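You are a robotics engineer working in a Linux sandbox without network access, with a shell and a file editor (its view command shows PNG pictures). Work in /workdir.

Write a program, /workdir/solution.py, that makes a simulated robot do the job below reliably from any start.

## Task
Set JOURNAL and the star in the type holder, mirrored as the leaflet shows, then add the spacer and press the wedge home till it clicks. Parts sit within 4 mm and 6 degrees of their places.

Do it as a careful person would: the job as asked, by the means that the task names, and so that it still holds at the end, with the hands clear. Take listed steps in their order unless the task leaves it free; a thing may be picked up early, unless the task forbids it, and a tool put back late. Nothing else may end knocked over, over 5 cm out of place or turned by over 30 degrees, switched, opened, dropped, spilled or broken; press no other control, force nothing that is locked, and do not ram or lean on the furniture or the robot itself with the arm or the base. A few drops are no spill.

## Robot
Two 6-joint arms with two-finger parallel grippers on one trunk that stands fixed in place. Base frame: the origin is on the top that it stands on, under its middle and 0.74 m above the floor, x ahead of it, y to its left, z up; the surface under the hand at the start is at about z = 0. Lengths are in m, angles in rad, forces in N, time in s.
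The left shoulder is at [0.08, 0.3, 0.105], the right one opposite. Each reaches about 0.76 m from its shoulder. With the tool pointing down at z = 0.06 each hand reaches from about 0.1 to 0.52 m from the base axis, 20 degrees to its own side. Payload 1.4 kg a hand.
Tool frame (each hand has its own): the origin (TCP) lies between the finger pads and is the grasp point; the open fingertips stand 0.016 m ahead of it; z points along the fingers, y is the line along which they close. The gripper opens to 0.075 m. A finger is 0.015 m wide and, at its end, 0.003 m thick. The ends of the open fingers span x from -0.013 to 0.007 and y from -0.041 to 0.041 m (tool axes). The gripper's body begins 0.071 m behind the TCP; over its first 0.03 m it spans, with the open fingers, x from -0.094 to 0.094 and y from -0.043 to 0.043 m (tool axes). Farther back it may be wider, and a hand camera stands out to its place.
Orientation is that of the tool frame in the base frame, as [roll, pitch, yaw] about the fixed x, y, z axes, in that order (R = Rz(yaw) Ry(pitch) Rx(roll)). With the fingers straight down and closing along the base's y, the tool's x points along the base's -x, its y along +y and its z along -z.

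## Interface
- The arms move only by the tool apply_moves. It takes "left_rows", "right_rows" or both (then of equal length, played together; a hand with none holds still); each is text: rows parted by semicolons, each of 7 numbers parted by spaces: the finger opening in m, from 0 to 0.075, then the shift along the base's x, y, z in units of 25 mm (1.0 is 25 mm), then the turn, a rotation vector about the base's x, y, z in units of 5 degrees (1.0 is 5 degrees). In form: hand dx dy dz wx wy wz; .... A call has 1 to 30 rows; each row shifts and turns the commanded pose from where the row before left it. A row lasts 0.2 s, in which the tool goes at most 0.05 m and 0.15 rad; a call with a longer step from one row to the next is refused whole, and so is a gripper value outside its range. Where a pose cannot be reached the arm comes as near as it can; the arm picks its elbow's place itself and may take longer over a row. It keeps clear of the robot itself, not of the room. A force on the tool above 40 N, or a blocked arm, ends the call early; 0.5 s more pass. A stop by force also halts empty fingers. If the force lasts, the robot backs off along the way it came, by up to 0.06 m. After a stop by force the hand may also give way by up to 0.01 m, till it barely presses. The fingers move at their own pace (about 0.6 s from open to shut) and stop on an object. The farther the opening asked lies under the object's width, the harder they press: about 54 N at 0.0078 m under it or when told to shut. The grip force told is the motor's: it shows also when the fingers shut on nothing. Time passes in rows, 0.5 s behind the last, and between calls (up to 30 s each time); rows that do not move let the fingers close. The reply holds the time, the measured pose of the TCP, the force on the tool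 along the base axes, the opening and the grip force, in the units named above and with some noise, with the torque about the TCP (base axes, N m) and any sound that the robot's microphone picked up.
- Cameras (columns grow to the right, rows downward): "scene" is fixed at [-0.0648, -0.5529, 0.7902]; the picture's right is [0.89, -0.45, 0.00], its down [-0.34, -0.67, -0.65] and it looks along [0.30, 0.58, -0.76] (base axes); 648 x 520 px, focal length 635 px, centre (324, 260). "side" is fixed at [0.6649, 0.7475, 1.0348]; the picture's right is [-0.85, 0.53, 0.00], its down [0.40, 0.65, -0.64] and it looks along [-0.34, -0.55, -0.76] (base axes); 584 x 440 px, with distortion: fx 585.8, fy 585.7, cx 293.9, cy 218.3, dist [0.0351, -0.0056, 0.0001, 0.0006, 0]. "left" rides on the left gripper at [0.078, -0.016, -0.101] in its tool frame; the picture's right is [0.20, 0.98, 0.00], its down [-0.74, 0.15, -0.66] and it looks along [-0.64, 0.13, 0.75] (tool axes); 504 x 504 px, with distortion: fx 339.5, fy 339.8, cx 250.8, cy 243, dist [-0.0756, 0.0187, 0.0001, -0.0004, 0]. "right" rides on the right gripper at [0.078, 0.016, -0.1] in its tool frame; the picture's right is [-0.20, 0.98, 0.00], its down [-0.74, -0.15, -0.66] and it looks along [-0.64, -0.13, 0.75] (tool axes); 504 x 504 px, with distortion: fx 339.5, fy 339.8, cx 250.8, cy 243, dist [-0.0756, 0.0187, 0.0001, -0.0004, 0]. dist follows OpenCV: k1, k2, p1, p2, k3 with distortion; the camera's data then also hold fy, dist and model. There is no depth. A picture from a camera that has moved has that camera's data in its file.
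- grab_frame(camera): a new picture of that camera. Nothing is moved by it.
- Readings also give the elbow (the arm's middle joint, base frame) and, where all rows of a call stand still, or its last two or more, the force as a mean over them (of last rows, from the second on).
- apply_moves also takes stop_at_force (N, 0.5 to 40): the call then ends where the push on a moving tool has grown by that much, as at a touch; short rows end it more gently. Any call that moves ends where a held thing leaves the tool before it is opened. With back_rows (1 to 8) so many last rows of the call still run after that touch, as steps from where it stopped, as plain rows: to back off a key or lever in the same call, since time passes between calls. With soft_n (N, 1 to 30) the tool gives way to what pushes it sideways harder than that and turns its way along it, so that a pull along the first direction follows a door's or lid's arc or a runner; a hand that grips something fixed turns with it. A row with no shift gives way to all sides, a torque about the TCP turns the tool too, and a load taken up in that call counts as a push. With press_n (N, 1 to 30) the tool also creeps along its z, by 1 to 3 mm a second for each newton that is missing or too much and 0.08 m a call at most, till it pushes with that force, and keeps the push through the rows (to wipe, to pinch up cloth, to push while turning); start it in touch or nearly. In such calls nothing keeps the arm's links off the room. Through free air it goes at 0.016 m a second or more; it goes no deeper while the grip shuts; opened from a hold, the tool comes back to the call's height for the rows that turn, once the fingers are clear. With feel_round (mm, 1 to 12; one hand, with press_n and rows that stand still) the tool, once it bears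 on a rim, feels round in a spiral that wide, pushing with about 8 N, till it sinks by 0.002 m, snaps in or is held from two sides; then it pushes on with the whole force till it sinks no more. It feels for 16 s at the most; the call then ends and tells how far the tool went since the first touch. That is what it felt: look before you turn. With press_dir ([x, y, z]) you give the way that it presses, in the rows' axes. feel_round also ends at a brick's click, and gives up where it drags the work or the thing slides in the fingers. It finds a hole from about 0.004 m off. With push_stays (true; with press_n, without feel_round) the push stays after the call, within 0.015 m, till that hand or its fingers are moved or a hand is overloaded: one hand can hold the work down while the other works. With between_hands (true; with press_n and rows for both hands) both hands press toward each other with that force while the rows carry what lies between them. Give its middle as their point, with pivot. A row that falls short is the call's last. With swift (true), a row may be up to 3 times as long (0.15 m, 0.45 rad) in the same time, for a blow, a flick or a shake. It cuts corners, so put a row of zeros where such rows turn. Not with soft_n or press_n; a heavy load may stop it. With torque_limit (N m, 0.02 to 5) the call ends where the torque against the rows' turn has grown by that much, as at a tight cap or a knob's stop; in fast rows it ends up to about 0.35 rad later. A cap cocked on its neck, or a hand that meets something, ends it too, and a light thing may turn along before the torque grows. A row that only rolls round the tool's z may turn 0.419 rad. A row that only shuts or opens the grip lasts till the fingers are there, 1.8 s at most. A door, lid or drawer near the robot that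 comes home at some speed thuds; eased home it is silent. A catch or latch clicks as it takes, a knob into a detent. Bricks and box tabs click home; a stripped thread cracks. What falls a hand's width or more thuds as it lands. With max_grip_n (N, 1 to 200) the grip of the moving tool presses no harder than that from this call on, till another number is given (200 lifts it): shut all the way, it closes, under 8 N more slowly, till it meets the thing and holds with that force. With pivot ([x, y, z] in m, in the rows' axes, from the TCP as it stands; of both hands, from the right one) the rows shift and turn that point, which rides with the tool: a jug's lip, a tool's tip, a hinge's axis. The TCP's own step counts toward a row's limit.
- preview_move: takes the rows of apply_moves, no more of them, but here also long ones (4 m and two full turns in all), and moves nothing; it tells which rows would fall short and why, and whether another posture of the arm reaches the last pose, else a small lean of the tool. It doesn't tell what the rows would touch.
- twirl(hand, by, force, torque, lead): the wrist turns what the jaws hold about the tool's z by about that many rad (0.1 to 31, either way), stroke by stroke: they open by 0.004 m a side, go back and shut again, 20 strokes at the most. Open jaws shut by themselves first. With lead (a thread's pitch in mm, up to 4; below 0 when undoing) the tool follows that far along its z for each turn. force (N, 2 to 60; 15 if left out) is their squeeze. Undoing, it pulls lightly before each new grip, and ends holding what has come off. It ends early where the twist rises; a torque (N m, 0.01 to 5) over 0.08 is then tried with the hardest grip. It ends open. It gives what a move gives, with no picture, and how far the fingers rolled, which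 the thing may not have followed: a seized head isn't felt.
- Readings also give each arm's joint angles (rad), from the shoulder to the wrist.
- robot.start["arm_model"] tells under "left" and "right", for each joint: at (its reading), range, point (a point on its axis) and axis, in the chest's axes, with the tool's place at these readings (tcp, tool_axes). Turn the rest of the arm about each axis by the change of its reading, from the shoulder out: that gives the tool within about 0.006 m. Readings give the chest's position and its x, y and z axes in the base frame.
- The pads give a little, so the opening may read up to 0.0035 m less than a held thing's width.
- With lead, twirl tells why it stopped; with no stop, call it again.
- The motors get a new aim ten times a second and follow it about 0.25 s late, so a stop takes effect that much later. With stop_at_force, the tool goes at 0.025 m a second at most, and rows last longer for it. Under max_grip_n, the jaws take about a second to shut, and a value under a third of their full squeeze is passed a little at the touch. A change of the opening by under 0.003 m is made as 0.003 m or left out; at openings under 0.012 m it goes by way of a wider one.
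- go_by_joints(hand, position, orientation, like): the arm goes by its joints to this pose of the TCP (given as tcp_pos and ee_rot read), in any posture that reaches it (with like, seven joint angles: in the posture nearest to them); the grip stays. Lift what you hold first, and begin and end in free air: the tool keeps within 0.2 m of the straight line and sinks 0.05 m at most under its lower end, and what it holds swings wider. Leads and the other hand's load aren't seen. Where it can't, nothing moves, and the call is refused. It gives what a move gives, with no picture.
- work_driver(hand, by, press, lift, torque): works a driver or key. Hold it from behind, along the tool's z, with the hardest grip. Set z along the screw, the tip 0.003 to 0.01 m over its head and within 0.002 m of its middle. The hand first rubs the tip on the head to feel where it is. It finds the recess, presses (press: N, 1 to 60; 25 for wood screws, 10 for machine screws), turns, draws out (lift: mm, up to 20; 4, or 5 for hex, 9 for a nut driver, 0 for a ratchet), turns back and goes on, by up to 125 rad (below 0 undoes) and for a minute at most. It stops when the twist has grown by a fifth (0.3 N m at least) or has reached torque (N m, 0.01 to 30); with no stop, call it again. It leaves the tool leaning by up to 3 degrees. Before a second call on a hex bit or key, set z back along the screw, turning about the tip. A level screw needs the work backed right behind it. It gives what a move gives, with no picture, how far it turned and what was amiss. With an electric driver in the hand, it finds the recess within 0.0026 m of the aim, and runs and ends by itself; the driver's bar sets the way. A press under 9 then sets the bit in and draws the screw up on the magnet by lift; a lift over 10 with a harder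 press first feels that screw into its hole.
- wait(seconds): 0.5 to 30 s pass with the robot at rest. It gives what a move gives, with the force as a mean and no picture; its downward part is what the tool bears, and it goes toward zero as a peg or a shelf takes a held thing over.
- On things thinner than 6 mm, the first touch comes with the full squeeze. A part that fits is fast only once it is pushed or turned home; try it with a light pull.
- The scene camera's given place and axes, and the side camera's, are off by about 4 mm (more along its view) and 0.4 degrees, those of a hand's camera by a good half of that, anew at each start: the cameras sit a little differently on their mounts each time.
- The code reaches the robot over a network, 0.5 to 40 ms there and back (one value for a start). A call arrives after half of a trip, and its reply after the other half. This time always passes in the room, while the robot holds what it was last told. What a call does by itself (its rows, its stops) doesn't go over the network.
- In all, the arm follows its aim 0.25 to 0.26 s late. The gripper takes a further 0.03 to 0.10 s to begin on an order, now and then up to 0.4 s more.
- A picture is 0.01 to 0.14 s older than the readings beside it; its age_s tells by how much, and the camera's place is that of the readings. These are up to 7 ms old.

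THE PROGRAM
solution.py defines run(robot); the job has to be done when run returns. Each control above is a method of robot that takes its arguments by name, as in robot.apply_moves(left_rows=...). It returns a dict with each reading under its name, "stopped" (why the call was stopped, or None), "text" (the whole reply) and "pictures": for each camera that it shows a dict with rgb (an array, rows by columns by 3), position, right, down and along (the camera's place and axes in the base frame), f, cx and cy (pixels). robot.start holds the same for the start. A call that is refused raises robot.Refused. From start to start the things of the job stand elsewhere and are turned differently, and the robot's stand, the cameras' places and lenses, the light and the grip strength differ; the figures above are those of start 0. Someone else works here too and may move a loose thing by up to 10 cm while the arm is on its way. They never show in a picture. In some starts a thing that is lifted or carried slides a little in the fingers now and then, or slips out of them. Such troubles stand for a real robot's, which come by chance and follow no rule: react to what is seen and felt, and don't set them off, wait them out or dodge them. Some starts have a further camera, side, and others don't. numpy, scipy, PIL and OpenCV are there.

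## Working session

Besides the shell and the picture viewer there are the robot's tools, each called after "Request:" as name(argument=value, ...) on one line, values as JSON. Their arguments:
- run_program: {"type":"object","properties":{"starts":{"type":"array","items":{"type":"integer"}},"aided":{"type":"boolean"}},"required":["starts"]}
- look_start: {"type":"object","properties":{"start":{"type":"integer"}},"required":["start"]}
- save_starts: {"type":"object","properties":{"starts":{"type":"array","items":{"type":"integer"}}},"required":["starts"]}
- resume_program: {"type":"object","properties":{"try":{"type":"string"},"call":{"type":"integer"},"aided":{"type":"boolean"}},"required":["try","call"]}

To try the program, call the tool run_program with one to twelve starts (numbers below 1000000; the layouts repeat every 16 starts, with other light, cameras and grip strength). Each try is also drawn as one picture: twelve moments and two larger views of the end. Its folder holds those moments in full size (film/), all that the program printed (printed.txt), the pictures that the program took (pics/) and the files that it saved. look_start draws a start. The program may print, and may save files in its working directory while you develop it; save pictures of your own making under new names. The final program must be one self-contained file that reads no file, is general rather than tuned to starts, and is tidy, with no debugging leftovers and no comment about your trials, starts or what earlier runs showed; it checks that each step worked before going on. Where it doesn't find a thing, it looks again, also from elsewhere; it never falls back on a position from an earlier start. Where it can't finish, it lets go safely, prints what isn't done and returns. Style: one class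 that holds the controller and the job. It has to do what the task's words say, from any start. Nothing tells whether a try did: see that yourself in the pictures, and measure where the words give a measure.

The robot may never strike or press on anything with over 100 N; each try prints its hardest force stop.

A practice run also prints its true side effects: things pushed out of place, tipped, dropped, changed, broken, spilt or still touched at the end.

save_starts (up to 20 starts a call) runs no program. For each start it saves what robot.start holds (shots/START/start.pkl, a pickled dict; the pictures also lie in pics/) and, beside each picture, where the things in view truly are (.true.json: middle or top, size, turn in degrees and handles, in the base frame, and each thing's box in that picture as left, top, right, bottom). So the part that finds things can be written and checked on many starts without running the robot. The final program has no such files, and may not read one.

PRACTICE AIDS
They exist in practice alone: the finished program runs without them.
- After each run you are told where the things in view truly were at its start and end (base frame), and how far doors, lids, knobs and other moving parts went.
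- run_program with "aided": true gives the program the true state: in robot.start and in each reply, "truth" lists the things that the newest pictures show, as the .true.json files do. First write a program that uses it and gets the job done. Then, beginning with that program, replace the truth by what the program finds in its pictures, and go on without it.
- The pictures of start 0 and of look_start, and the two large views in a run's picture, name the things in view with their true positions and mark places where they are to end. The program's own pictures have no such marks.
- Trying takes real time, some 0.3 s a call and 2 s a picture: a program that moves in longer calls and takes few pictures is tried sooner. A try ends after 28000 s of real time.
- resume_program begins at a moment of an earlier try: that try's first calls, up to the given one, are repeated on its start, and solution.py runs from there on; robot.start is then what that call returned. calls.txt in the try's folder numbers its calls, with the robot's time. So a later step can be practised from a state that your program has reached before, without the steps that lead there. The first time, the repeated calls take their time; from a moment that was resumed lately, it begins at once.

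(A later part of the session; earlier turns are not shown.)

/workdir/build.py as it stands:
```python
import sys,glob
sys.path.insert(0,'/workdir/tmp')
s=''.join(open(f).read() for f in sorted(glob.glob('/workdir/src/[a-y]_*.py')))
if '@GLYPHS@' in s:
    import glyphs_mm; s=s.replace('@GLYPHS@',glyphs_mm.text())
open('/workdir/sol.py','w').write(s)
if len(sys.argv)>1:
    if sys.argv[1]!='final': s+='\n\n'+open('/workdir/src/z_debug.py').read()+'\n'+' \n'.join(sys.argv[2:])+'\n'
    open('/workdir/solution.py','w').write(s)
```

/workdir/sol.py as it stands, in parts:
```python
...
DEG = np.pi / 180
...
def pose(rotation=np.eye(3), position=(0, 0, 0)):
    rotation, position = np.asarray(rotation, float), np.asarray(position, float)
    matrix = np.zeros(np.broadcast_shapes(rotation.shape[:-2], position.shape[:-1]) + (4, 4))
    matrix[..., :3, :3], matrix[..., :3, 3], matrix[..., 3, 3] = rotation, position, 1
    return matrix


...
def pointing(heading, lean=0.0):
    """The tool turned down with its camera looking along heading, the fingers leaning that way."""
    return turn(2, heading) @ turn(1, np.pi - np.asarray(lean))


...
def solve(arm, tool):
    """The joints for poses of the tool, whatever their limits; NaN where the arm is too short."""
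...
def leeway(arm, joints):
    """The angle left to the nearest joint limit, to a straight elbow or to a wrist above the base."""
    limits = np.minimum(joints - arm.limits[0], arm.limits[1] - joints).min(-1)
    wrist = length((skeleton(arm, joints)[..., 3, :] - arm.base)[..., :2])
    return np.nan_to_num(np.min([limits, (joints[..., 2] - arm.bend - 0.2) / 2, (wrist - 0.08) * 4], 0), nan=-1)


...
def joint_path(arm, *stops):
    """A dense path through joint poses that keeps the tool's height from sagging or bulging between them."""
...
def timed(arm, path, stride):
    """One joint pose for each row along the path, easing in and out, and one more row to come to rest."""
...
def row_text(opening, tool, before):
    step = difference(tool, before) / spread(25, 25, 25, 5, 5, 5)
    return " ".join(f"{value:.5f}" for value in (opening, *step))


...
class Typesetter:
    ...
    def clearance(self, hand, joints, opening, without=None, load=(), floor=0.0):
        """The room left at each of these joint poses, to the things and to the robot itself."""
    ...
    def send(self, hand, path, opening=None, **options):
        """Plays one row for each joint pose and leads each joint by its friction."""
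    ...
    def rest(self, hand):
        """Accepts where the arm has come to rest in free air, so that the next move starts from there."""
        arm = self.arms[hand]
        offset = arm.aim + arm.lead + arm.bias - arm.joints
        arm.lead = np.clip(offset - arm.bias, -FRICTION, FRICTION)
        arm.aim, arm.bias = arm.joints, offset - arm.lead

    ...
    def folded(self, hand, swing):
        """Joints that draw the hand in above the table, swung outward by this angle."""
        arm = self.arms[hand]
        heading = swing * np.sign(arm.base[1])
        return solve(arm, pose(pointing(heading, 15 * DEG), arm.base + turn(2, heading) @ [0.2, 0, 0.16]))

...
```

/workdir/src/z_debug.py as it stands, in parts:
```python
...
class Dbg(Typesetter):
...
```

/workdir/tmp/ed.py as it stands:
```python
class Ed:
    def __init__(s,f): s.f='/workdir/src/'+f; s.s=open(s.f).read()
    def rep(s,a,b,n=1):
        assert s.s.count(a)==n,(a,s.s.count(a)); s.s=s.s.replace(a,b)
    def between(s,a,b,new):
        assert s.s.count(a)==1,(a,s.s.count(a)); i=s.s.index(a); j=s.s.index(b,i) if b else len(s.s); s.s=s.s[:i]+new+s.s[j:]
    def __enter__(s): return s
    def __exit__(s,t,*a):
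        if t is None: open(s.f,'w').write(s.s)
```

Request:
resume_program(try="014_start0", call=695, aided=true)

```text
start 0: the program ran to its end; ended at 550 s after 22 calls; force stops 0; side effects: none; picture: runs/015_start0/film.png
truly, at the start (base frame, m): type holder middle [0.257, 0.054, 0.012], turned -92.0 degrees; brass letter middle [0.274, -0.348, 0.012], turned 154.0 degrees; brass letter middle [0.395, -0.204, 0.012], turned -131.0 degrees; brass letter middle [0.097, 0.151, 0.012], turned -86.0 degrees; brass letter middle [0.27, -0.106, 0.012], turned -58.0 degrees; brass letter middle [0.231, 0.29, 0.012], turned -155.0 degrees; brass letter middle [0.414, 0.325, 0.012], turned 175.0 degrees; brass letter middle [0.396, 0.077, 0.012], turned -102.0 degrees; brass star middle [0.207, 0.226, 0.012], turned 34.0 degrees; silver spacer middle [0.121, -0.18, 0.01], turned -124.0 degrees; red wedge middle [0.291, -0.281, 0.008], turned -13.0 degrees; leaflet middle [0.604, 0.085, 0.133], turned -84.0 degrees
truly, at the end (base frame, m): type holder middle [0.257, 0.054, 0.012], turned -92.0 degrees; brass letter middle [0.195, -0.033, 0.026], turned -92.0 degrees; brass letter middle [0.196, -0.015, 0.026], turned -92.0 degrees; brass letter middle [0.196, 0.007, 0.026], turned -92.0 degrees; brass letter middle [0.197, 0.026, 0.026], turned -92.0 degrees; brass letter middle [0.198, 0.047, 0.026], turned 88.0 degrees; brass letter middle [0.199, 0.069, 0.026], turned -92.0 degrees; brass letter middle [0.2, 0.089, 0.026], turned -92.0 degrees; brass star middle [0.2, 0.11, 0.026], turned -92.0 degrees; silver spacer middle [0.201, 0.129, 0.024], turned 88.0 degrees; red wedge middle [0.202, 0.144, 0.029], turned 87.0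 degrees; leaflet middle [0.604, 0.085, 0.133], turned -84.0 degrees
, 0.0, 2.274, 0.909, 1.531, 0.007]', 'left_elbow: [0.0332, 0.3289, 0.3621]', "left joints allow a turn about the tool's z of: [2.269, -2.269]", 'heard: snap'] ['stopped', 'text', 'time', 'left_tcp_pos', 'left_ee_rot', 'left_force', 'left_mean force', 'left_moment', 'left_grip_width', 'left_finger_force', 'left_joint angles', 'left_elbow', 'right_tcp_pos', 'right_ee_rot', 'right_force', 'right_mean force', 'right_moment', 'right_grip_width', 'right_finger_force', 'right_joint angles', 'right_elbow', "left joints allow a turn about the tool's z of", 'chest position', 'chest axes', 'heard', 'truth', 'pictures']
#711 t545 tip [ 0.1 -0.2 -2.6 -0.8 -0.7  0. ]
[{'name': 'type holder', 'centre': [0.257, 0.054, 0.012], 'size': [0.234, 0.192, 0.023], 'yaw': -92.0, 'tilt': 0, 'foot_top_z': [0.0, 0.023]}, {'name': 'red wedge', 'centre': [0.202, 0.144, 0.029], 'size': [0.016, 0.025, 0.03], 'yaw': 87.0, 'tilt': 0, 'foot_top_z': [0.014, 0.044]}]
#713 t548 30 ['time: 548.3', 'left_tcp_pos: [0.1968, 0.1471, 0.0568]', 'left_ee_rot: [-3.099, 0.182, 2.342]', 'left_force: [-3.4, 2.9, 30.3]', 'left_mean force: [-2.92, 2.88, 29.57]', 'left_moment: [0.14, 0.05, 0.0]', 'left_grip_width: 0.0', 'left_finger_force: 36.7', 'left_joint angles: [0.806, -0.229, 0.0, 2.285, 0.904, 1.531, 0.007]', 'left_elbow: [0.032, 0.3287, 0.362]', "left joints allow a turn about the tool's z of: [2.269, -2.269]"] ['stopped', 'text', 'time', 'left_tcp_pos', 'left_ee_rot', 'left_force', 'left_mean force', 'left_moment', 'left_grip_width', 'left_finger_force', 'left_joint angles', 'left_elbow', 'right_tcp_pos', 'right_ee_rot', 'right_force', 'right_mean force', 'right_moment', 'right_grip_width', 'right_finger_force', 'right_joint angles', 'right_elbow',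 "left joints allow a turn about the tool's z of", 'chest position', 'chest axes', 'truth', 'pictures']
#713 t548 tip [-1.4  1.2 -5.  -0.7 -0.5  0.1]
[{'name': 'type holder', 'centre': [0.257, 0.054, 0.012], 'size': [0.234, 0.192, 0.023], 'yaw': -92.0, 'tilt': 0, 'foot_top_z': [0.0, 0.023]}, {'name': 'red wedge', 'centre': [0.202, 0.144, 0.029], 'size': [0.016, 0.025, 0.03], 'yaw': 87.0, 'tilt': 0, 'foot_top_z': [0.014, 0.044]}]
#714 t548 [ 0.2   1.43 -1.06  0.63  0.08 -0.24]
#716 t550 [-0.1 -0.4  2.3 -0.6  0.  -0.8]
TRUTH J [-1, 0, 0] y0 t0 | O [0, 0, 0] y0 t0 | U [0, 0, 0] y0 t0 | R [1, 0, 0] y0 t0 | N [0, 0, 0] y-180 t0 | A [1, 1, 0] y0 t0 | L [1, 1, 0] y0 t0 | star [1, 0, 0] y0 t0 | spacer [1, 0, 1] y-180 t0 | wedge [1, 1, 0] y179 t0
calls 717 real 24
```

```bash
cd /workdir && grep -v "^\[{" runs/015_start0/printed.txt | sed -e "s/'left_grip_width.*z of: [^']*\"//; s/\['stopped.*//" | grep -v "^right\|^chest\|^left_[egjm]" | cut -c1-330
```

```text
#701 t532 30 [ 0.  -0.2  2.9 -0.3  0.8 -0.4] [ 0.3 -0.3  0.9 -0.3  0.2  0.5]
#703 t534 10 [ 0.2 -0.3  2.7 -0.4  0.4 -0.6] [ 0.3 -0.3  0.9 -0.3  0.2  0.5]
#705 t535 4 [ 0.2 -0.4  2.6 -0.6  0.2 -0.7] [ 0.3 -0.3  0.9 -0.3  0.2  0.5]
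#706 t536 time: 536.4
left_tcp_pos: [0.1985, 0.1459, 0.0625]
left_force: [1.3, -0.7, 4.1]
left_finger_force: 36.1
left joints allow a turn about the tool's z of: [2.269, -2.269]
#707 t539 8 ['time: 539.4', 'left_tcp_pos: [0.1987, 0.1458, 0.0621]', 'left_ee_rot: [-3.1, 0.169, 2.342]', 'left_force: [-0.6, -0.2, 9.3]', 'left_mean force: [-0.12, -0.24, 8.89]', 'left_moment: [0.03, 0.05, 0.01]', ] 
#707 t539 tip [ 0.1 -0.3  0.3 -0.1 -0.1  0. ]
#709 t542 16 ['time: 542.3', 'left_tcp_pos: [0.1979, 0.1467, 0.0612]', 'left_ee_rot: [-3.1, 0.173, 2.344]', 'left_force: [-0.8, 0.7, 16.4]', 'left_mean force: [-0.91, 0.63, 15.39]', 'left_moment: [0.07, 0.05, 0.01]', ] 
#709 t542 tip [-0.7  0.6 -0.6 -0.3 -0.2  0.1]
   #711 apply_moves None ['heard: snap']
#711 t545 24 ['time: 545.3', 'left_tcp_pos: [0.1985, 0.1459, 0.0592]', 'left_ee_rot: [-3.1, 0.185, 2.342]', 'left_force: [-2.2, 2.4, 24.9]', 'left_mean force: [-2.18, 1.39, 23.15]', 'left_moment: [0.14, 0.02, -0.02]', , 'heard: snap'] 
#711 t545 tip [ 0.1 -0.2 -2.6 -0.8 -0.7  0. ]
#713 t548 30 ['time: 548.3', 'left_tcp_pos: [0.1968, 0.1471, 0.0568]', 'left_ee_rot: [-3.099, 0.182, 2.342]', 'left_force: [-3.4, 2.9, 30.3]', 'left_mean force: [-2.92, 2.88, 29.57]', 'left_moment: [0.14, 0.05, 0.0]', ] 
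#713 t548 tip [-1.4  1.2 -5.  -0.7 -0.5  0.1]
#714 t548 [ 0.2   1.43 -1.06  0.63  0.08 -0.24]
#716 t550 [-0.1 -0.4  2.3 -0.6  0.  -0.8]
TRUTH J [-1, 0, 0] y0 t0 | O [0, 0, 0] y0 t0 | U [0, 0, 0] y0 t0 | R [1, 0, 0] y0 t0 | N [0, 0, 0] y-180 t0 | A [1, 1, 0] y0 t0 | L [1, 1, 0] y0 t0 | star [1, 0, 0] y0 t0 | spacer [1, 0, 1] y-180 t0 | wedge [1, 1, 0] y179 t0
calls 717 real 24
```

```bash
cd /workdir
cat > tmp/x_oracle.py <<'E'
def _w(s):
    hand='right'; arm=s.arms[hand]; rng=np.random.default_rng(1); out=[]
    for h,a in s.arms.items():
        s.send(h, timed(a, joint_path(a, a.aim, s.folded(h, 70*DEG if h=='left' else -30*DEG)), 0.04)); s.rest(h)
    for k in range(4500):
        while True:
            ctr,rad=[(arm.base,.28),(arm.base,.28),(np.zeros(3),.22),(s.arms['left'].base,.25)][k%4]
            c=ctr+[rng.uniform(-.1,rad),rng.uniform(-rad,rad),rng.uniform(.02,.13)]
            T=pose(pointing(rng.uniform(0,2*np.pi),rng.uniform(-45,55)*DEG),c); q=solve(arm,T)
            if leeway(arm,q)>.04 and -.01<s.clearance(hand,q[None],.045)[1,0]<.075: break
        out.append((q,s.robot.r.preview_move(right_rows=row_text(.045,T,arm.command))['text']))
    pickle.dump(out,open('oracle.pkl','wb'))
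Dbg.work=_w
E
python3 build.py dbg "$(cat tmp/x_oracle.py)"
```

```text
(no output)
```

Request:
run_program(starts=[0], aided=true)

```text
start 0: the program ran to its end; ended at 148 s after 4503 calls; force stops 0; side effects: none; picture: runs/016_start0/film.png
truly, at the start (base frame, m): type holder middle [0.257, 0.054, 0.012], turned -92.0 degrees; brass letter middle [0.274, -0.348, 0.012], turned 154.0 degrees; brass letter middle [0.395, -0.204, 0.012], turned -131.0 degrees; brass letter middle [0.097, 0.151, 0.012], turned -86.0 degrees; brass letter middle [0.27, -0.106, 0.012], turned -58.0 degrees; brass letter middle [0.231, 0.29, 0.012], turned -155.0 degrees; brass letter middle [0.414, 0.325, 0.012], turned 175.0 degrees; brass letter middle [0.396, 0.077, 0.012], turned -102.0 degrees; brass star middle [0.207, 0.226, 0.012], turned 34.0 degrees; silver spacer middle [0.121, -0.18, 0.01], turned -124.0 degrees; red wedge middle [0.291, -0.281, 0.008], turned -13.0 degrees; leaflet middle [0.604, 0.085, 0.133], turned -84.0 degrees
truly, at the end (base frame, m): type holder middle [0.257, 0.054, 0.012], turned -92.0 degrees; brass letter middle [0.274, -0.348, 0.012], turned 154.0 degrees; brass letter middle [0.395, -0.204, 0.012], turned -131.0 degrees; brass letter middle [0.097, 0.151, 0.012], turned -86.0 degrees; brass letter middle [0.27, -0.106, 0.012], turned -58.0 degrees; brass letter middle [0.231, 0.29, 0.012], turned -155.0 degrees; brass letter middle [0.414, 0.325, 0.012], turned 175.0 degrees; brass star middle [0.207, 0.226, 0.012], turned 34.0 degrees; silver spacer middle [0.121, -0.18, 0.01], turned -124.0 degrees; red wedge middle [0.291, -0.281, 0.008], turned -13.0 degrees
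TRUTH J [312, 90, -14] y-114 t0 | O [182, 206, -14] y-39 t0 | U [-140, -104, -14] y6 t0 | R [130, 78, -14] y34 t0 | N [-244, 25, -14] y-63 t0 | A [-263, 206, -14] y-93 t0 | L [6, 197, -14] y-10 t0 | star [-115, 3, -14] y126 t0 | spacer [313, -69, -14] y-32 t0 | wedge [423, 105, -21] y79 t90
calls 3 real 380
```

```bash
cd /workdir && ls && wc -l src/*.py
```

```text
body.py
build.py
kin0.py
mont.py
pics
replay.py
runs
shots
sol.py
solution.py
src
start0
t1.py
t10.py
t2.py
t3.py
t4.py
t5.py
t6.py
t7.py
t8.py
t9.py
tmp
vis0.py
  495 src/a_head.py
   80 src/b_find.py
  118 src/c_arm.py
  749 src/d_class.py
   99 src/z_debug.py
 1541 total
```

```bash
cd /workdir && cat src/a_head.py
```

```text
"""Sets JOURNAL, the star, the spacer and the wedge in the type holder.

The hand cameras fit edge models of the holder and the parts. One Kalman filter takes these fits
and learns both where the things are and how far each arm truly lies from its readings.
"""
import contextlib
import itertools
import re
from types import SimpleNamespace

import cv2
import numpy as np
from scipy.spatial import ConvexHull
from scipy.spatial.distance import cdist
from scipy.spatial.transform import Rotation

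MM = 1e-3
DEG = np.pi / 180
UP = np.array([0.0, 0.0, 1.0])
HANDS = ("left", "right")

# The line in the leaflet's order, with each part's size (mm) along the channel, across it and up.
# A part's frame lies in its middle and, once the part is set, parallel to the holder's frame.
SIZES = {
    "J": (14.9, 25, 23), "O": (22.3, 25, 23), "U": (19.9, 25, 23), "R": (18.6, 25, 23),
    "N": (21, 25, 23), "A": (23.5, 25, 23), "L": (16.4, 25, 23), "star": (24.7, 25, 23),
    "spacer": (13, 25, 19), "wedge": (16, 25, 29.7),
}
COLOURS = {name: {"spacer": "grey", "wedge": "red"}.get(name, "brass") for name in SIZES}
REVERSIBLE = ("O", "N", "spacer", "wedge")  # the same after half a turn
# Outlines (x y x y ... in mm) of the mirrored faces; a second outline is a hole.
GLYPHS = {
@GLYPHS@
}

# Holder frame: on the table under the channel's middle, x to the first letter, y to the handle.
FLOOR, RAIL_TOP = 14 * MM, 23 * MM
CHANNEL = (97.5 * MM, 13 * MM)  # half length and half width

HOLDER_BLOCKS = [((0, 0, 7), (117, 37, 7)), ((0, 0, 11.5), (109.3, 25.1, 11.5)), ((0, 96, 11), (11, 60, 11))]

# Marks for the coarse search: height, colour class, weight and a rectangle x0 x1 y0 y1, all in m.
HOLDER_MARKS = [
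    (0.017, "grey", 1.0, -0.11, 0.11, -0.03, 0.03), (0.017, "mat", -2.0, -0.115, 0.115, -0.035, 0.035),
    (0.017, "brown", 1.5, -0.009, 0.009, 0.07, 0.152), (0.017, "mat", -0.5, -0.009, 0.009, 0.04, 0.152),
    (0.017, "mat", 0.4, -0.12, 0.12, -0.06, -0.042), (0.017, "mat", 0.2, -0.12, -0.02, 0.042, 0.06),
    (0.017, "mat", 0.2, 0.02, 0.12, 0.042, 0.06), (0.017, "mat", 0.25, 0.122, 0.14, -0.035, 0.035),
    (0.017, "mat", 0.25, -0.14, -0.122, -0.035, 0.035),
]
# Leaflet frame: under the middle of its lower edge, y to where its board leans.
LEAFLET_SIZE, LEAFLET_LEAN = (0.42, 0.297), 26 * DEG
LEAFLET_MARKS = [(0.0, "mat", 1.0, -0.21, 0.21, -0.025, -0.005)] + [
    (z, colour, weight, x0, x1, z * np.tan(LEAFLET_LEAN) - 0.005, z * np.tan(LEAFLET_LEAN) + 0.005)
    for z in (0.015, 0.06, 0.12, 0.18, 0.25)
    for colour, weight, x0, x1 in (
        ("paper", 0.3, -0.205, 0.205), ("mat", -1.0, -0.205, 0.205), ("print", 0.3, -0.18, 0.18),
        ("mat", 0.15, -0.24, -0.215), ("mat", 0.15, 0.215, 0.24))
]

# A finger in the tool's frame (mm, y counted from its pad): the edges of its outline in the hand's
# camera, and its cross-sections as z, the x of its back and its thickness.
FINGER_EDGES = [((-9.5, -0.35, 11), (-48.8, 2.2, -32)), ((6, 3.3, 13), (6, 7.4, -10)), ((6.2, 8.6, -14), (6.2, 22, -46))]
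FINGER_SECTIONS = [(16.2, -4, 3), (-12, -31, 8), (-62, -76, 28)]
FINGER_FRONT = 7
FINGERTIP = np.array([1.5, 0, 16.2]) * MM

WIDE_OPEN = 0.075
HOVER = 50 * MM  # how high the hand stays above the pose at which it takes or leaves a part
# Balls (x, y, z, radius) for the robot's pole and its foot.
POLE = [(0, 0, z, 0.025) for z in np.arange(0.06, 0.9, 0.025)] + [(0, 0, 0.02, 0.058), (0, 0, 0.06, 0.042)]

# Each arm's errors in the filter, as mean and standard deviation: joint offsets, sag per N m of weight,
# backlash, joint errors that change with the posture, the pose of its base and the pose of its camera.
ARM_ERRORS = np.concatenate([
    np.array([[0, 0, 0, 0, 0, 0], [2, 2, 2, 2, 2, 2]]) * DEG,
    np.array([[0, 0.1, 0.1, 0.8, 0.8, 0], [0, 0.1, 0.15, 0.4, 0.4, 0.5]]) * DEG,
    np.array([[-0.12, 0, 0, 0, 0, 0], [0.06, 0.02, 0.02, 0.04, 0.08, 0.15]]) * DEG,
    np.array([[0, 0, 0, 0, 0, 0], [0.1, 0.08, 0.12, 0.25, 0.25, 0.3]]) * DEG,
    np.array([[0, 0, 0, 0, 0, 0], [1.5 * MM, 1.5 * MM, 1.5 * MM, 0.3 * DEG, 0.3 * DEG, 0]]),
    np.array([[0, 0, 0, 0, 0, 0], [1.5 * MM, 1.5 * MM, 3 * MM, 0.25 * DEG, 0.25 * DEG, 0.25 * DEG]]),
], 1)
OFFSET, SAG, BACKLASH, DRIFT, BASE, MOUNT = (slice(first, first + 6) for first in range(0, 36, 6))
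FRICTION = np.array([0.13, 0.24, 0.27, 0.18, 0.21, 0.25]) * 0.8 * DEG  # how far a joint trails its command


# ---------------------------------------------------------------------------------------- geometry

def turn(axis, angle):
    """Rotation matrices about the x (0), y (1) or z (2) axis; the angle may be an array."""
    angle = np.asarray(angle, float)
    i, j = (axis + 1) % 3, (axis + 2) % 3
    matrix = np.zeros(angle.shape + (3, 3))
    matrix[..., axis, axis] = 1
    matrix[..., i, i] = matrix[..., j, j] = np.cos(angle)
    matrix[..., j, i] = np.sin(angle)
    matrix[..., i, j] = -np.sin(angle)
    return matrix


def pose(rotation=np.eye(3), position=(0, 0, 0)):
    rotation, position = np.asarray(rotation, float), np.asarray(position, float)
    matrix = np.zeros(np.broadcast_shapes(rotation.shape[:-2], position.shape[:-1]) + (4, 4))
    matrix[..., :3, :3], matrix[..., :3, 3], matrix[..., 3, 3] = rotation, position, 1
    return matrix


def shift(x=0.0, y=0.0, z=0.0):
    return pose(position=(x, y, z))


def inverse(matrix):
    back = matrix[..., :3, :3].swapaxes(-1, -2)
    return pose(back, -(back @ matrix[..., :3, 3:])[..., 0])


def carry(matrix, points):
    """Points moved by a pose, or by each of several poses."""
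    origin = matrix[:3, 3] if matrix.ndim == 2 else matrix[..., None, :3, 3]
    return np.asarray(points) @ matrix[..., :3, :3].swapaxes(-1, -2) + origin


def twist(vector):
    """The pose of a shift and a rotation vector."""
    rotation = Rotation.from_rotvec(np.array(vector[..., 3:]).reshape(-1, 3)).as_matrix()
    return pose(rotation.reshape(vector.shape[:-1] + (3, 3)), vector[..., :3])


def untwist(matrix):
    rotation = Rotation.from_matrix(matrix[..., :3, :3].reshape(-1, 3, 3)).as_rotvec()
    return np.concatenate([matrix[..., :3, 3], rotation.reshape(matrix.shape[:-2] + (3,))], -1)


def nudged(matrix, vector):
    """A pose shifted, and turned about its own origin, along the axes of its parent frame."""
    return pose(twist(vector)[..., :3, :3] @ matrix[..., :3, :3], matrix[..., :3, 3] + vector[..., :3])


def difference(goal, start):
    """The vector by which start has to be nudged to become goal."""
    rotation = goal[..., :3, :3] @ start[..., :3, :3].swapaxes(-1, -2)
    return untwist(pose(rotation, goal[..., :3, 3] - start[..., :3, 3]))


def length(vectors):
    return np.linalg.norm(vectors, axis=-1)


def spread(x, y, z, about_x, about_y, about_z):
    """Standard deviations of a pose, from mm and degrees."""
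    return np.array([x * MM, y * MM, z * MM, about_x * DEG, about_y * DEG, about_z * DEG])


def pointing(heading, lean=0.0):
    """The tool turned down with its camera looking along heading, the fingers leaning that way."""
    return turn(2, heading) @ turn(1, np.pi - np.asarray(lean))


def squared(matrix, axis):
    """The pose turned by the least that lays one of its own axes along this axis of its parent frame."""
    own = np.abs(matrix[axis, :3]).argmax()
    correction = Rotation.align_vectors(np.eye(3)[axis] * np.sign(matrix[axis, own]), matrix[:3, own])[0]
    return pose(correction.as_matrix() @ matrix[:3, :3], matrix[:3, 3])


def corners(half, middle=(0, 0, 0)):
    return np.array(list(itertools.product((-1, 1), repeat=3))) * half + middle


def box_distance(points, frame, half):
    outside = np.abs(carry(inverse(frame), points)) - half
    return length(np.maximum(outside, 0)) + np.minimum(outside.max(-1), 0)


def faces_of(points):
    return np.unique(ConvexHull(points).equations.round(7), axis=0)


def hidden(points, eye, faces):
    """Whether a convex solid lies between the points and the eye."""
    height = points @ faces[:, :3].T + faces[:, 3] + 0.2 * MM
    rate = (eye - points) @ faces[:, :3].T
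    crossing = -height / np.where(np.abs(rate) < 1e-12, 1e-12, rate)
    return np.where(rate < 0, crossing, 0).max(1).clip(0) < np.where(rate >= 0, crossing, 1).min(1)


# ------------------------------------------------------------------------------------------ models

def edge_model(segments, spacing):
    """Points along segments (start, end, whether its left side is the bright one)."""
    points, directions, bright = [], [], []
    for start, end, flag in segments:
        step = np.subtract(end, start)
        count = max(1, int(length(step) / spacing))
        for share in (np.arange(count) + 0.5) / count:
            points.append(start + share * step)
            directions.append(step / length(step))
            bright.append(flag)
    return SimpleNamespace(points=np.array(points), directions=np.array(directions), bright=np.array(bright, bool))


def glyph_outlines(name):
    return [np.array(text.split(), float).reshape(-1, 2) * MM for text in GLYPHS.get(name, ())]


def part_model(name):
    x, y, z = np.array(SIZES[name]) / 2
    levels, marks = [(x, y, -z), (x, y, z)], []
    if name == "wedge":
        levels[:1] = [(5.6, 10.55, -z), (x, y, 3.2 - z)]
        marks = [((-6.5 * side, rib + 0.7 * side, z), (6.5 * side, rib + 0.7 * side, z))
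                 for rib in np.arange(-2, 3) * 3.95 for side in (1, -1)]
    if name in GLYPHS:
        levels = [(x, y, 1.2 - z), (x + 0.35, y + 0.35, z - 1.5), (x - 0.4, y - 0.4, z - 0.7)]
    rings = np.array(levels)[:, None] * [(1, 1, 1), (-1, 1, 1), (-1, -1, 1), (1, -1, 1)]
    plain = [(ring[i - 1], ring[i]) for ring in (rings[:1] if name in GLYPHS else rings) for i in range(4)]
    plain += [pair for low, high in zip(rings, rings[1:]) for pair in zip(low, high) if length(pair[1] - pair[0]) > 2]
    if name in GLYPHS:
        loops = [rings[1], rings[2, ::-1]] + [np.c_[line / MM, np.full(len(line), z + 0.4)] for line in glyph_outlines(name)]
        marks = [(loop[i - 1], loop[i]) for loop in loops for i in range(len(loop))]
    model = edge_model([(np.array(a) * MM, np.array(b) * MM, bright)
                        for bright, lines in enumerate((plain, marks)) for a, b in lines], 1.5 * MM)
    model.half, model.hull = np.array([x, y, z]) * MM, rings.reshape(-1, 3) * MM
    model.solids = [faces_of(model.hull)]
    return model


def place_of(name):
    """The part's pose in the holder: the leaflet spreads the line evenly over the channel."""
    widths = np.array([size[0] for size in SIZES.values()]) * MM
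    gap, index = (2 * CHANNEL[0] - widths.sum()) / (len(widths) + 1), list(SIZES).index(name)
    along = CHANNEL[0] - widths[:index].sum() - widths[index] / 2 - (index + 1) * gap
    return shift(along, 0, FLOOR + SIZES[name][2] * MM / 2)


def twins_of(name):
    """The turns that leave the part looking the same."""
    turns = [np.eye(3), turn(2, np.pi), turn(0, np.pi), turn(1, np.pi)]
    return pose(turns[:4 if name == "spacer" else 2 if name in REVERSIBLE else 1])


def grasps_of(model):
    """Poses of the tool in the part's frame, and for each a cost that grows as the hold thins."""
    rotations = (restings()[:, None] @ turn(1, np.arange(0, 90, 7.5) * DEG)).reshape(-1, 1, 3, 3)
    tips = np.array(list(itertools.product((-4, 0, 4, 8), [0], (-5, -2.5, -1, 1)))) * MM
    tools = (pose(rotations) @ pose(position=tips - FINGERTIP)).reshape(-1, 4, 4)
    pad = np.array([(x, 0, z) for z in np.arange(15, -8, -2) for x in np.arange(6, z - 20, -2)]) * MM
    touching = np.all(np.abs(carry(tools, pad)) < model.half - 0.5 * MM, -1)
    count = touching.sum(1)
    lever = length(np.einsum("gp,gpi->gi", touching, carry(tools, pad))) / count.clip(1)
    firm = count >= 12
    return tools[firm], 30 / count[firm] + (lever[firm] / (10 * MM)) ** 2


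def holder_model():
    (reach, width), floor, top = np.array(CHANNEL) / MM, FLOOR / MM, RAIL_TOP / MM
    lines = []
    for side in (1, -1):
        for x, y, z in ((116.6, 36.8, floor - 0.5), (109.3, 25.1, top), (109.3, 25.1, floor), (reach, width, floor)):
            lines += [((-x, side * y, z), (x, side * y, z)), ((side * x, -y, z), (side * x, y, z))]
        lines += [((-109, side * (width + 1), top), (109, side * (width + 1), top)),
                  ((-reach, side * width, top - 1), (reach, side * width, top - 1)),
                  ((side * reach, -width, top), (side * reach, width, top)),
                  ((95.5, -31 + side * 4.3, floor), (81, -31, floor))]
    lines += [((x, -26.7, floor), (x, -35.3, floor)) for x in (32.4, 74.6, 95.5)]
    model = edge_model([(np.array(a) * MM, np.array(b) * MM, False) for a, b in lines], 3 * MM)
    blocks = [((116.6, 36.8, floor / 2 - 0.3), (0, 0, floor / 2)), ((9.5, 43, 9.5), (0, 112, 11))]
    model.solids = [faces_of(corners(half, middle) * MM) for half, middle in blocks]
    for side in (1, -1):
        profile = ((width, 0), (width, top - 1), (width + 1, top), (25.1, top), (25.1, 0))
        model.solids.append(faces_of(np.array([(x, side * y, z) for x in (-109.3, 109.3) for y, z in profile]) * MM))
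        stop = corners(((109.3 - reach) / 2, width, top / 2), (side * (109.3 + reach) / 2, 0, top / 2))
        model.solids.append(faces_of(stop * MM))
    return model


def with_handle(model, eye):
    """The holder's edge model with the outline of its round handle as seen from the eye."""
    axis = np.array([0, 0, 11 * MM])
    toward = (eye - axis) * [1, 0, 1]
    distance = np.linalg.norm(toward)
    toward /= distance
    segments = []
    for side, (radius, near, far) in itertools.product((1, -1), ((11, 72, 152), (4.7, 42, 62))):
        sine = radius * MM / distance
        rim = axis + radius * MM * (toward * sine + side * np.sqrt(1 - sine ** 2) * toward[::-1] * [1, 0, -1])
        segments.append((rim + [0, near * MM, 0], rim + [0, far * MM, 0], False))
    handle = edge_model(segments, 3 * MM)
    return SimpleNamespace(**{key: np.concatenate([getattr(model, key), value]) for key, value in vars(handle).items()})


def on_finger(points, side, opening):
    return (np.array(points) * MM + [0, opening / 2, 0]) * [1, side, 1]


def finger_model(opening):
    return edge_model([(*on_finger(edge, side, opening), False) for edge in FINGER_EDGES for side in (1, -1)], 1.5 * MM)


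def hand_hulls(opening):
    """The corners of convex solids that hold the fingers and the gripper's body."""
    rings = [[(x, y, z) for x in (back - 0.5, FINGER_FRONT + 0.5) for y in (0, thickness + 0.5)]
             for z, back, thickness in FINGER_SECTIONS]
    fingers = [on_finger(low + high, side, opening) for low, high in zip(rings, rings[1:]) for side in (1, -1)]
    return fingers + [corners((51, 70, 23), (-43, 0, -78)) * MM]


def hand_balls(opening, camera_side):
    """Balls (x, y, z and radius in the tool's frame) that stand for the hand when it must not touch."""
    levels = np.array(FINGER_SECTIONS)[::-1].T
    finger = []
    for z in (16.2, 11, 4, -5, -16, -30, -46):
        back, thickness = np.interp(z, levels[0], levels[1]), np.interp(z, levels[0], levels[2])
        finger += [(FINGER_FRONT, 0, z), (FINGER_FRONT, thickness, z), (back, 0, z), ((back + 7) / 2, thickness, z)]
    balls = [(*point, 0) for side in (1, -1) for point in on_finger(finger, side, opening) / MM]
    balls += [(x, y, -76, 16) for x in (-79, -44, -8) for y in (-30, 0, 30)] + [(-94, y, -62, 0) for y in (-30, 0, 30)]
    balls += [(x, camera_side * 16 + y, z, 0) for x, z in ((86, -93), (100, -109.5)) for y in (-18, 18)]
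    balls += [(84, camera_side * 16, -110, 15), (50, 0, -112, 16), (15, 0, -108, 16), (-44, 0, -120, 34)]
    return np.array(balls) * MM


def glyph_picture(name, pixel):
    """The face of a letter as a small picture, with y growing along the rows."""
    fine = pixel / 8
    size = (np.array(SIZES[name][:2]) * MM - 1.6 * MM) // pixel
    picture = np.zeros((int(size[1]) * 8, int(size[0]) * 8), np.uint8)
    cv2.fillPoly(picture, [np.int32(np.round(line / fine + size * 4 - 0.5)) for line in glyph_outlines(name)], 255)
    return cv2.GaussianBlur(cv2.resize(picture, np.int32(size), interpolation=cv2.INTER_AREA).astype("f4"), (0, 0), 0.6)


def restings():
    """The 24 ways in which a block's axes can lie along the axes of another frame."""
    return Rotation.create_group("O").as_matrix().round()


# ---------------------------------------------------------------------------------------- pictures

def project(picture, points):
    """Pixels of points given in the camera's frame."""
    depth = np.maximum(points[..., 2], 1e-3)
    x, y = points[..., 0] / depth, points[..., 1] / depth
    k1, k2, p1, p2, k3 = picture.get("dist", np.zeros(5))
    square = np.minimum(x * x + y * y, 2.0)
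    scale = 1 + square * (k1 + square * (k2 + square * k3))
    u = x * scale + 2 * p1 * x * y + p2 * (square + 2 * x * x)
    v = y * scale + p1 * (square + 2 * y * y) + 2 * p2 * x * y
    return np.stack([picture["cx"] + picture["f"] * u, picture["cy"] + picture.get("fy", picture["f"]) * v], -1)


def ray(picture, pixel):
    """The unit ray through a pixel in the camera's frame."""
    lens = np.array([[picture["f"], 0, picture["cx"]], [0, picture.get("fy", picture["f"]), picture["cy"]], [0, 0, 1]])
    flat = cv2.undistortPoints(np.array([[pixel]], float), lens, np.array(picture.get("dist", np.zeros(5)), float))
    direction = np.r_[flat[0, 0], 1]
    return direction / np.linalg.norm(direction)


def camera_of(picture):
    left, _, right = np.linalg.svd(np.array([picture[axis] for axis in ("right", "down", "along")]).T)
    return pose(left @ right, picture["position"])


def sample(image, pixels):
    """The image at these pixels, and zero beyond its border."""
    grid = np.float32(pixels.clip(-1e4, 1e4))
    if grid.ndim == 2:
        return cv2.remap(image, grid[None], None, cv2.INTER_LINEAR)[0]
    return cv2.remap(image, grid, None, cv2.INTER_LINEAR)


def colour_classes(rgb, usable):
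    """Masks of the colours that matter, told by how they differ from the green of the table."""
    smooth = cv2.GaussianBlur(np.float32(rgb), (0, 0), 1.0)
    logs = np.log(smooth + 3)
    red, blue, light = logs[..., 0] - logs[..., 1], logs[..., 2] - logs[..., 1], logs[..., 1]
    green = usable & (red < -0.15) & (blue < -0.03) & (blue > -0.5)
    if green.sum() < 500:
        green = usable
    red, blue, light = (layer - np.median(layer[green]) for layer in (red, blue, light))
    neutral = (red > 0.2) & (red < 0.8) & (blue > -0.1)
    rough = cv2.blur(np.abs(light - cv2.GaussianBlur(light, (0, 0), 3)), (15, 15))
    classes = {
        "mat": (np.abs(red) < 0.2) & (np.abs(blue) < 0.25),
        "grey": neutral & (blue > 0.05),
        "paper": neutral & (light > 0.15),
        "print": neutral & (light > -0.2) & (rough > 0.035),
        "brown": (red > 0.45) & (blue < 0.1) & (blue > -0.6) & (light < 0),
        "brass": (blue < -0.22) & (red > 0.1) & (red - blue > 0.55) & (red < 1.2),
        "red": (red > 0.9) & (blue > -0.15),
    }
    return {name: np.float32(mask & usable) for name, mask in classes.items()}


def edge_steps(image, pixels, normals, bright, reach, keep):
    """Offsets and strengths of the clearest colour steps along the normals through the pixels."""
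    across = np.arange(-reach - 2.5, reach + 2.51, 0.5)
    tangents = normals[:, ::-1] * [1, -1]
    lines = pixels[:, None] + normals[:, None] * across[:, None]
    profile = np.mean([sample(image, lines + tangents[:, None] * along) for along in (-1.5, 0, 1.5)], 0)
    slope = (2 * (profile[:, 3:-1] - profile[:, 1:-3]) + profile[:, 4:] - profile[:, :-4]) / 4
    size = np.where(bright[:, None], slope.mean(-1).clip(0), np.sqrt((slope ** 2).mean(-1)))
    before, at, after = size[:, :-2], size[:, 1:-1], size[:, 2:]
    level = profile[:, 3:-3].mean(-1) + 0.2 * image[::8, ::8].mean()
    peaks = np.where((at > before) & (at >= after), at / level, 0)
    offsets = across[3:-3] + 0.25 * (before - after) / np.minimum(before - 2 * at + after, -1e-6)
    best = np.argsort(-peaks, 1)[:, :keep]
    strength = np.take_along_axis(peaks, best, 1) ** 2
    return np.take_along_axis(offsets, best, 1), strength / (strength + 0.05 ** 2)


def align(jacobian, offsets, strengths, guess, prior, prior_mean, widths):
    """The pose step that lays model points on colour steps, with softly chosen, narrowing matches."""
    for width in widths:
        weights = strengths * np.exp(-0.5 * ((offsets - (jacobian @ guess)[:, None]) / width) ** 2)
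        total = weights.sum(1)
        aims = (weights * offsets).sum(1) / np.maximum(total, 1e-12)
        trust = 0.3 * total / (total + 0.15) / width ** 2
        information, pull = jacobian.T @ (jacobian * trust[:, None]), jacobian.T @ (trust * aims)
        guess = np.linalg.solve(information + prior, pull + prior @ prior_mean)
    match = (strengths * np.exp(-0.5 * (offsets - (jacobian @ guess)[:, None]) ** 2)).max(1)
    return SimpleNamespace(step=guess, information=information, pull=pull, score=match.mean())


def fit_edges(view, model, guess, covariance, solids=(), tries=6):
    """Fits an edge model near a guess of its pose in the camera's frame.

    Solids that may hide it come as pairs of a pose in the camera's frame and their faces.
    The result holds the pose, how well it matches, and what the picture alone says with its covariance.
    """
    random = np.random.default_rng(0)
    prior, place, result = np.linalg.inv(covariance), guess, None
    for stage in range(3):
        points = carry(place, model.points)
        pixels = project(view.picture, points)
        along = project(view.picture, carry(place, model.points + model.directions * MM)) - pixels
        inside = (points[:, 2] > 0.03) & (np.hypot(points[:, 0], points[:, 1]) < 1.3 * points[:, 2])
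        shown = np.ones(len(points), bool)
        for frame, faces in solids:
            frame = inverse(place if frame is None else frame)
            shown &= ~hidden(carry(frame, points), frame[:3, 3], faces)
        seen = shown & inside & (sample(view.depth, pixels) > points[:, 2])
        if seen.sum() < 20:
            return None
        pixels, own = pixels[seen], model.points[seen]
        normals = along[seen, ::-1] * [1, -1] / np.linalg.norm(along[seen], axis=1, keepdims=True).clip(1e-9)
        moved = project(view.picture, carry(place @ twist(np.eye(6) * 1e-5), own))
        jacobian = ((moved - pixels) * normals).sum(-1).T / 1e-5
        doubt = np.sqrt(np.mean(np.sum(jacobian @ covariance * jacobian, 1)))
        reach = (int(np.clip(2.5 * doubt + 3, 5, 36)), 6 if doubt > 4 else 4, 3)[stage]
        offsets, strengths = edge_steps(view.image, pixels, normals, model.bright[seen], reach, 4 + reach // 7)
        widths = np.geomspace(max(reach / 4.5, 1), 0.8 if stage == 2 else 1.1, 5 + reach // 6)
        starts = [np.zeros(6)]
        if reach > 4:
            scatter = np.linalg.cholesky(np.linalg.inv(prior + jacobian.T @ jacobian / len(own) * (5 / reach) ** 2))
            starts += [scatter @ random.normal(size=6) for _ in range(tries if stage == 0 else tries // 4)]
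        home = -untwist(inverse(guess) @ place)
        result = max((align(jacobian, offsets, strengths, start, prior, home, widths) for start in starts),
                     key=lambda fit: fit.score - 0.001 * (fit.step - home) @ prior @ (fit.step - home))
        anchor, place = place, place @ twist(result.step)
    loose = np.diag(spread(30, 30, 30, 20, 20, 20) ** -2.0)
    result.covariance = np.linalg.inv(result.information + loose)
    result.measured = anchor @ twist(result.covariance @ (result.pull + loose @ result.step))
    result.pose, result.count, result.share = place, len(own), seen.sum() / shown.sum()
    result.pixels = project(view.picture, carry(place, own))
    return result


def coarse_search(views, marks, pixel=0.005):
    """The level pose on the table at which the marks agree best with the views' colours, and its score."""
    xs, ys = np.arange(-0.35, 1.05, pixel), np.arange(-1.0, 1.0, pixel)
    maps = {}
    for height in {mark[0] for mark in marks}:
        grid = np.stack([*np.meshgrid(xs, ys), np.full((len(ys), len(xs)), height)], -1)
        pixels = [project(view.picture, carry(inverse(view.camera), grid)) for view in views]
        cover = sum(sample(view.free, at) for view, at in zip(views, pixels)).clip(1)
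        for colour in {mark[1] for mark in marks if mark[0] == height}:
            maps[height, colour] = sum(sample(view.colours[colour], at) for view, at in zip(views, pixels)) / cover
    radius = int(np.abs([mark[3:] for mark in marks]).max() * 1.3 / pixel)
    offsets = np.stack(np.meshgrid(*[np.arange(-radius, radius + 1) * pixel] * 2), -1)
    within = np.hypot(*np.meshgrid(xs, ys)) < 0.9

    def best_at(heading):
        x, y = np.moveaxis(offsets @ turn(2, heading)[:2, :2], -1, 0)
        kernels = {key: np.zeros(x.shape, "f4") for key in maps}
        for height, colour, weight, x0, x1, y0, y1 in marks:
            area = (x >= x0) & (x <= x1) & (y >= y0) & (y <= y1)
            kernels[height, colour] += area * np.float32(weight / area.sum())
        score = within * sum(cv2.filter2D(maps[key], -1, kernels[key], borderType=cv2.BORDER_CONSTANT) for key in maps)
        row, column = np.unravel_index(score.argmax(), score.shape)
        return score.max(), heading, xs[column], ys[row]

    rough = max(best_at(heading) for heading in np.arange(0, 360, 10) * DEG)
    score, heading, x, y = max(best_at(rough[1] + offset) for offset in np.arange(-6, 7, 2) * DEG)
    return pose(turn(2, heading), (x, y, 0)), score
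```

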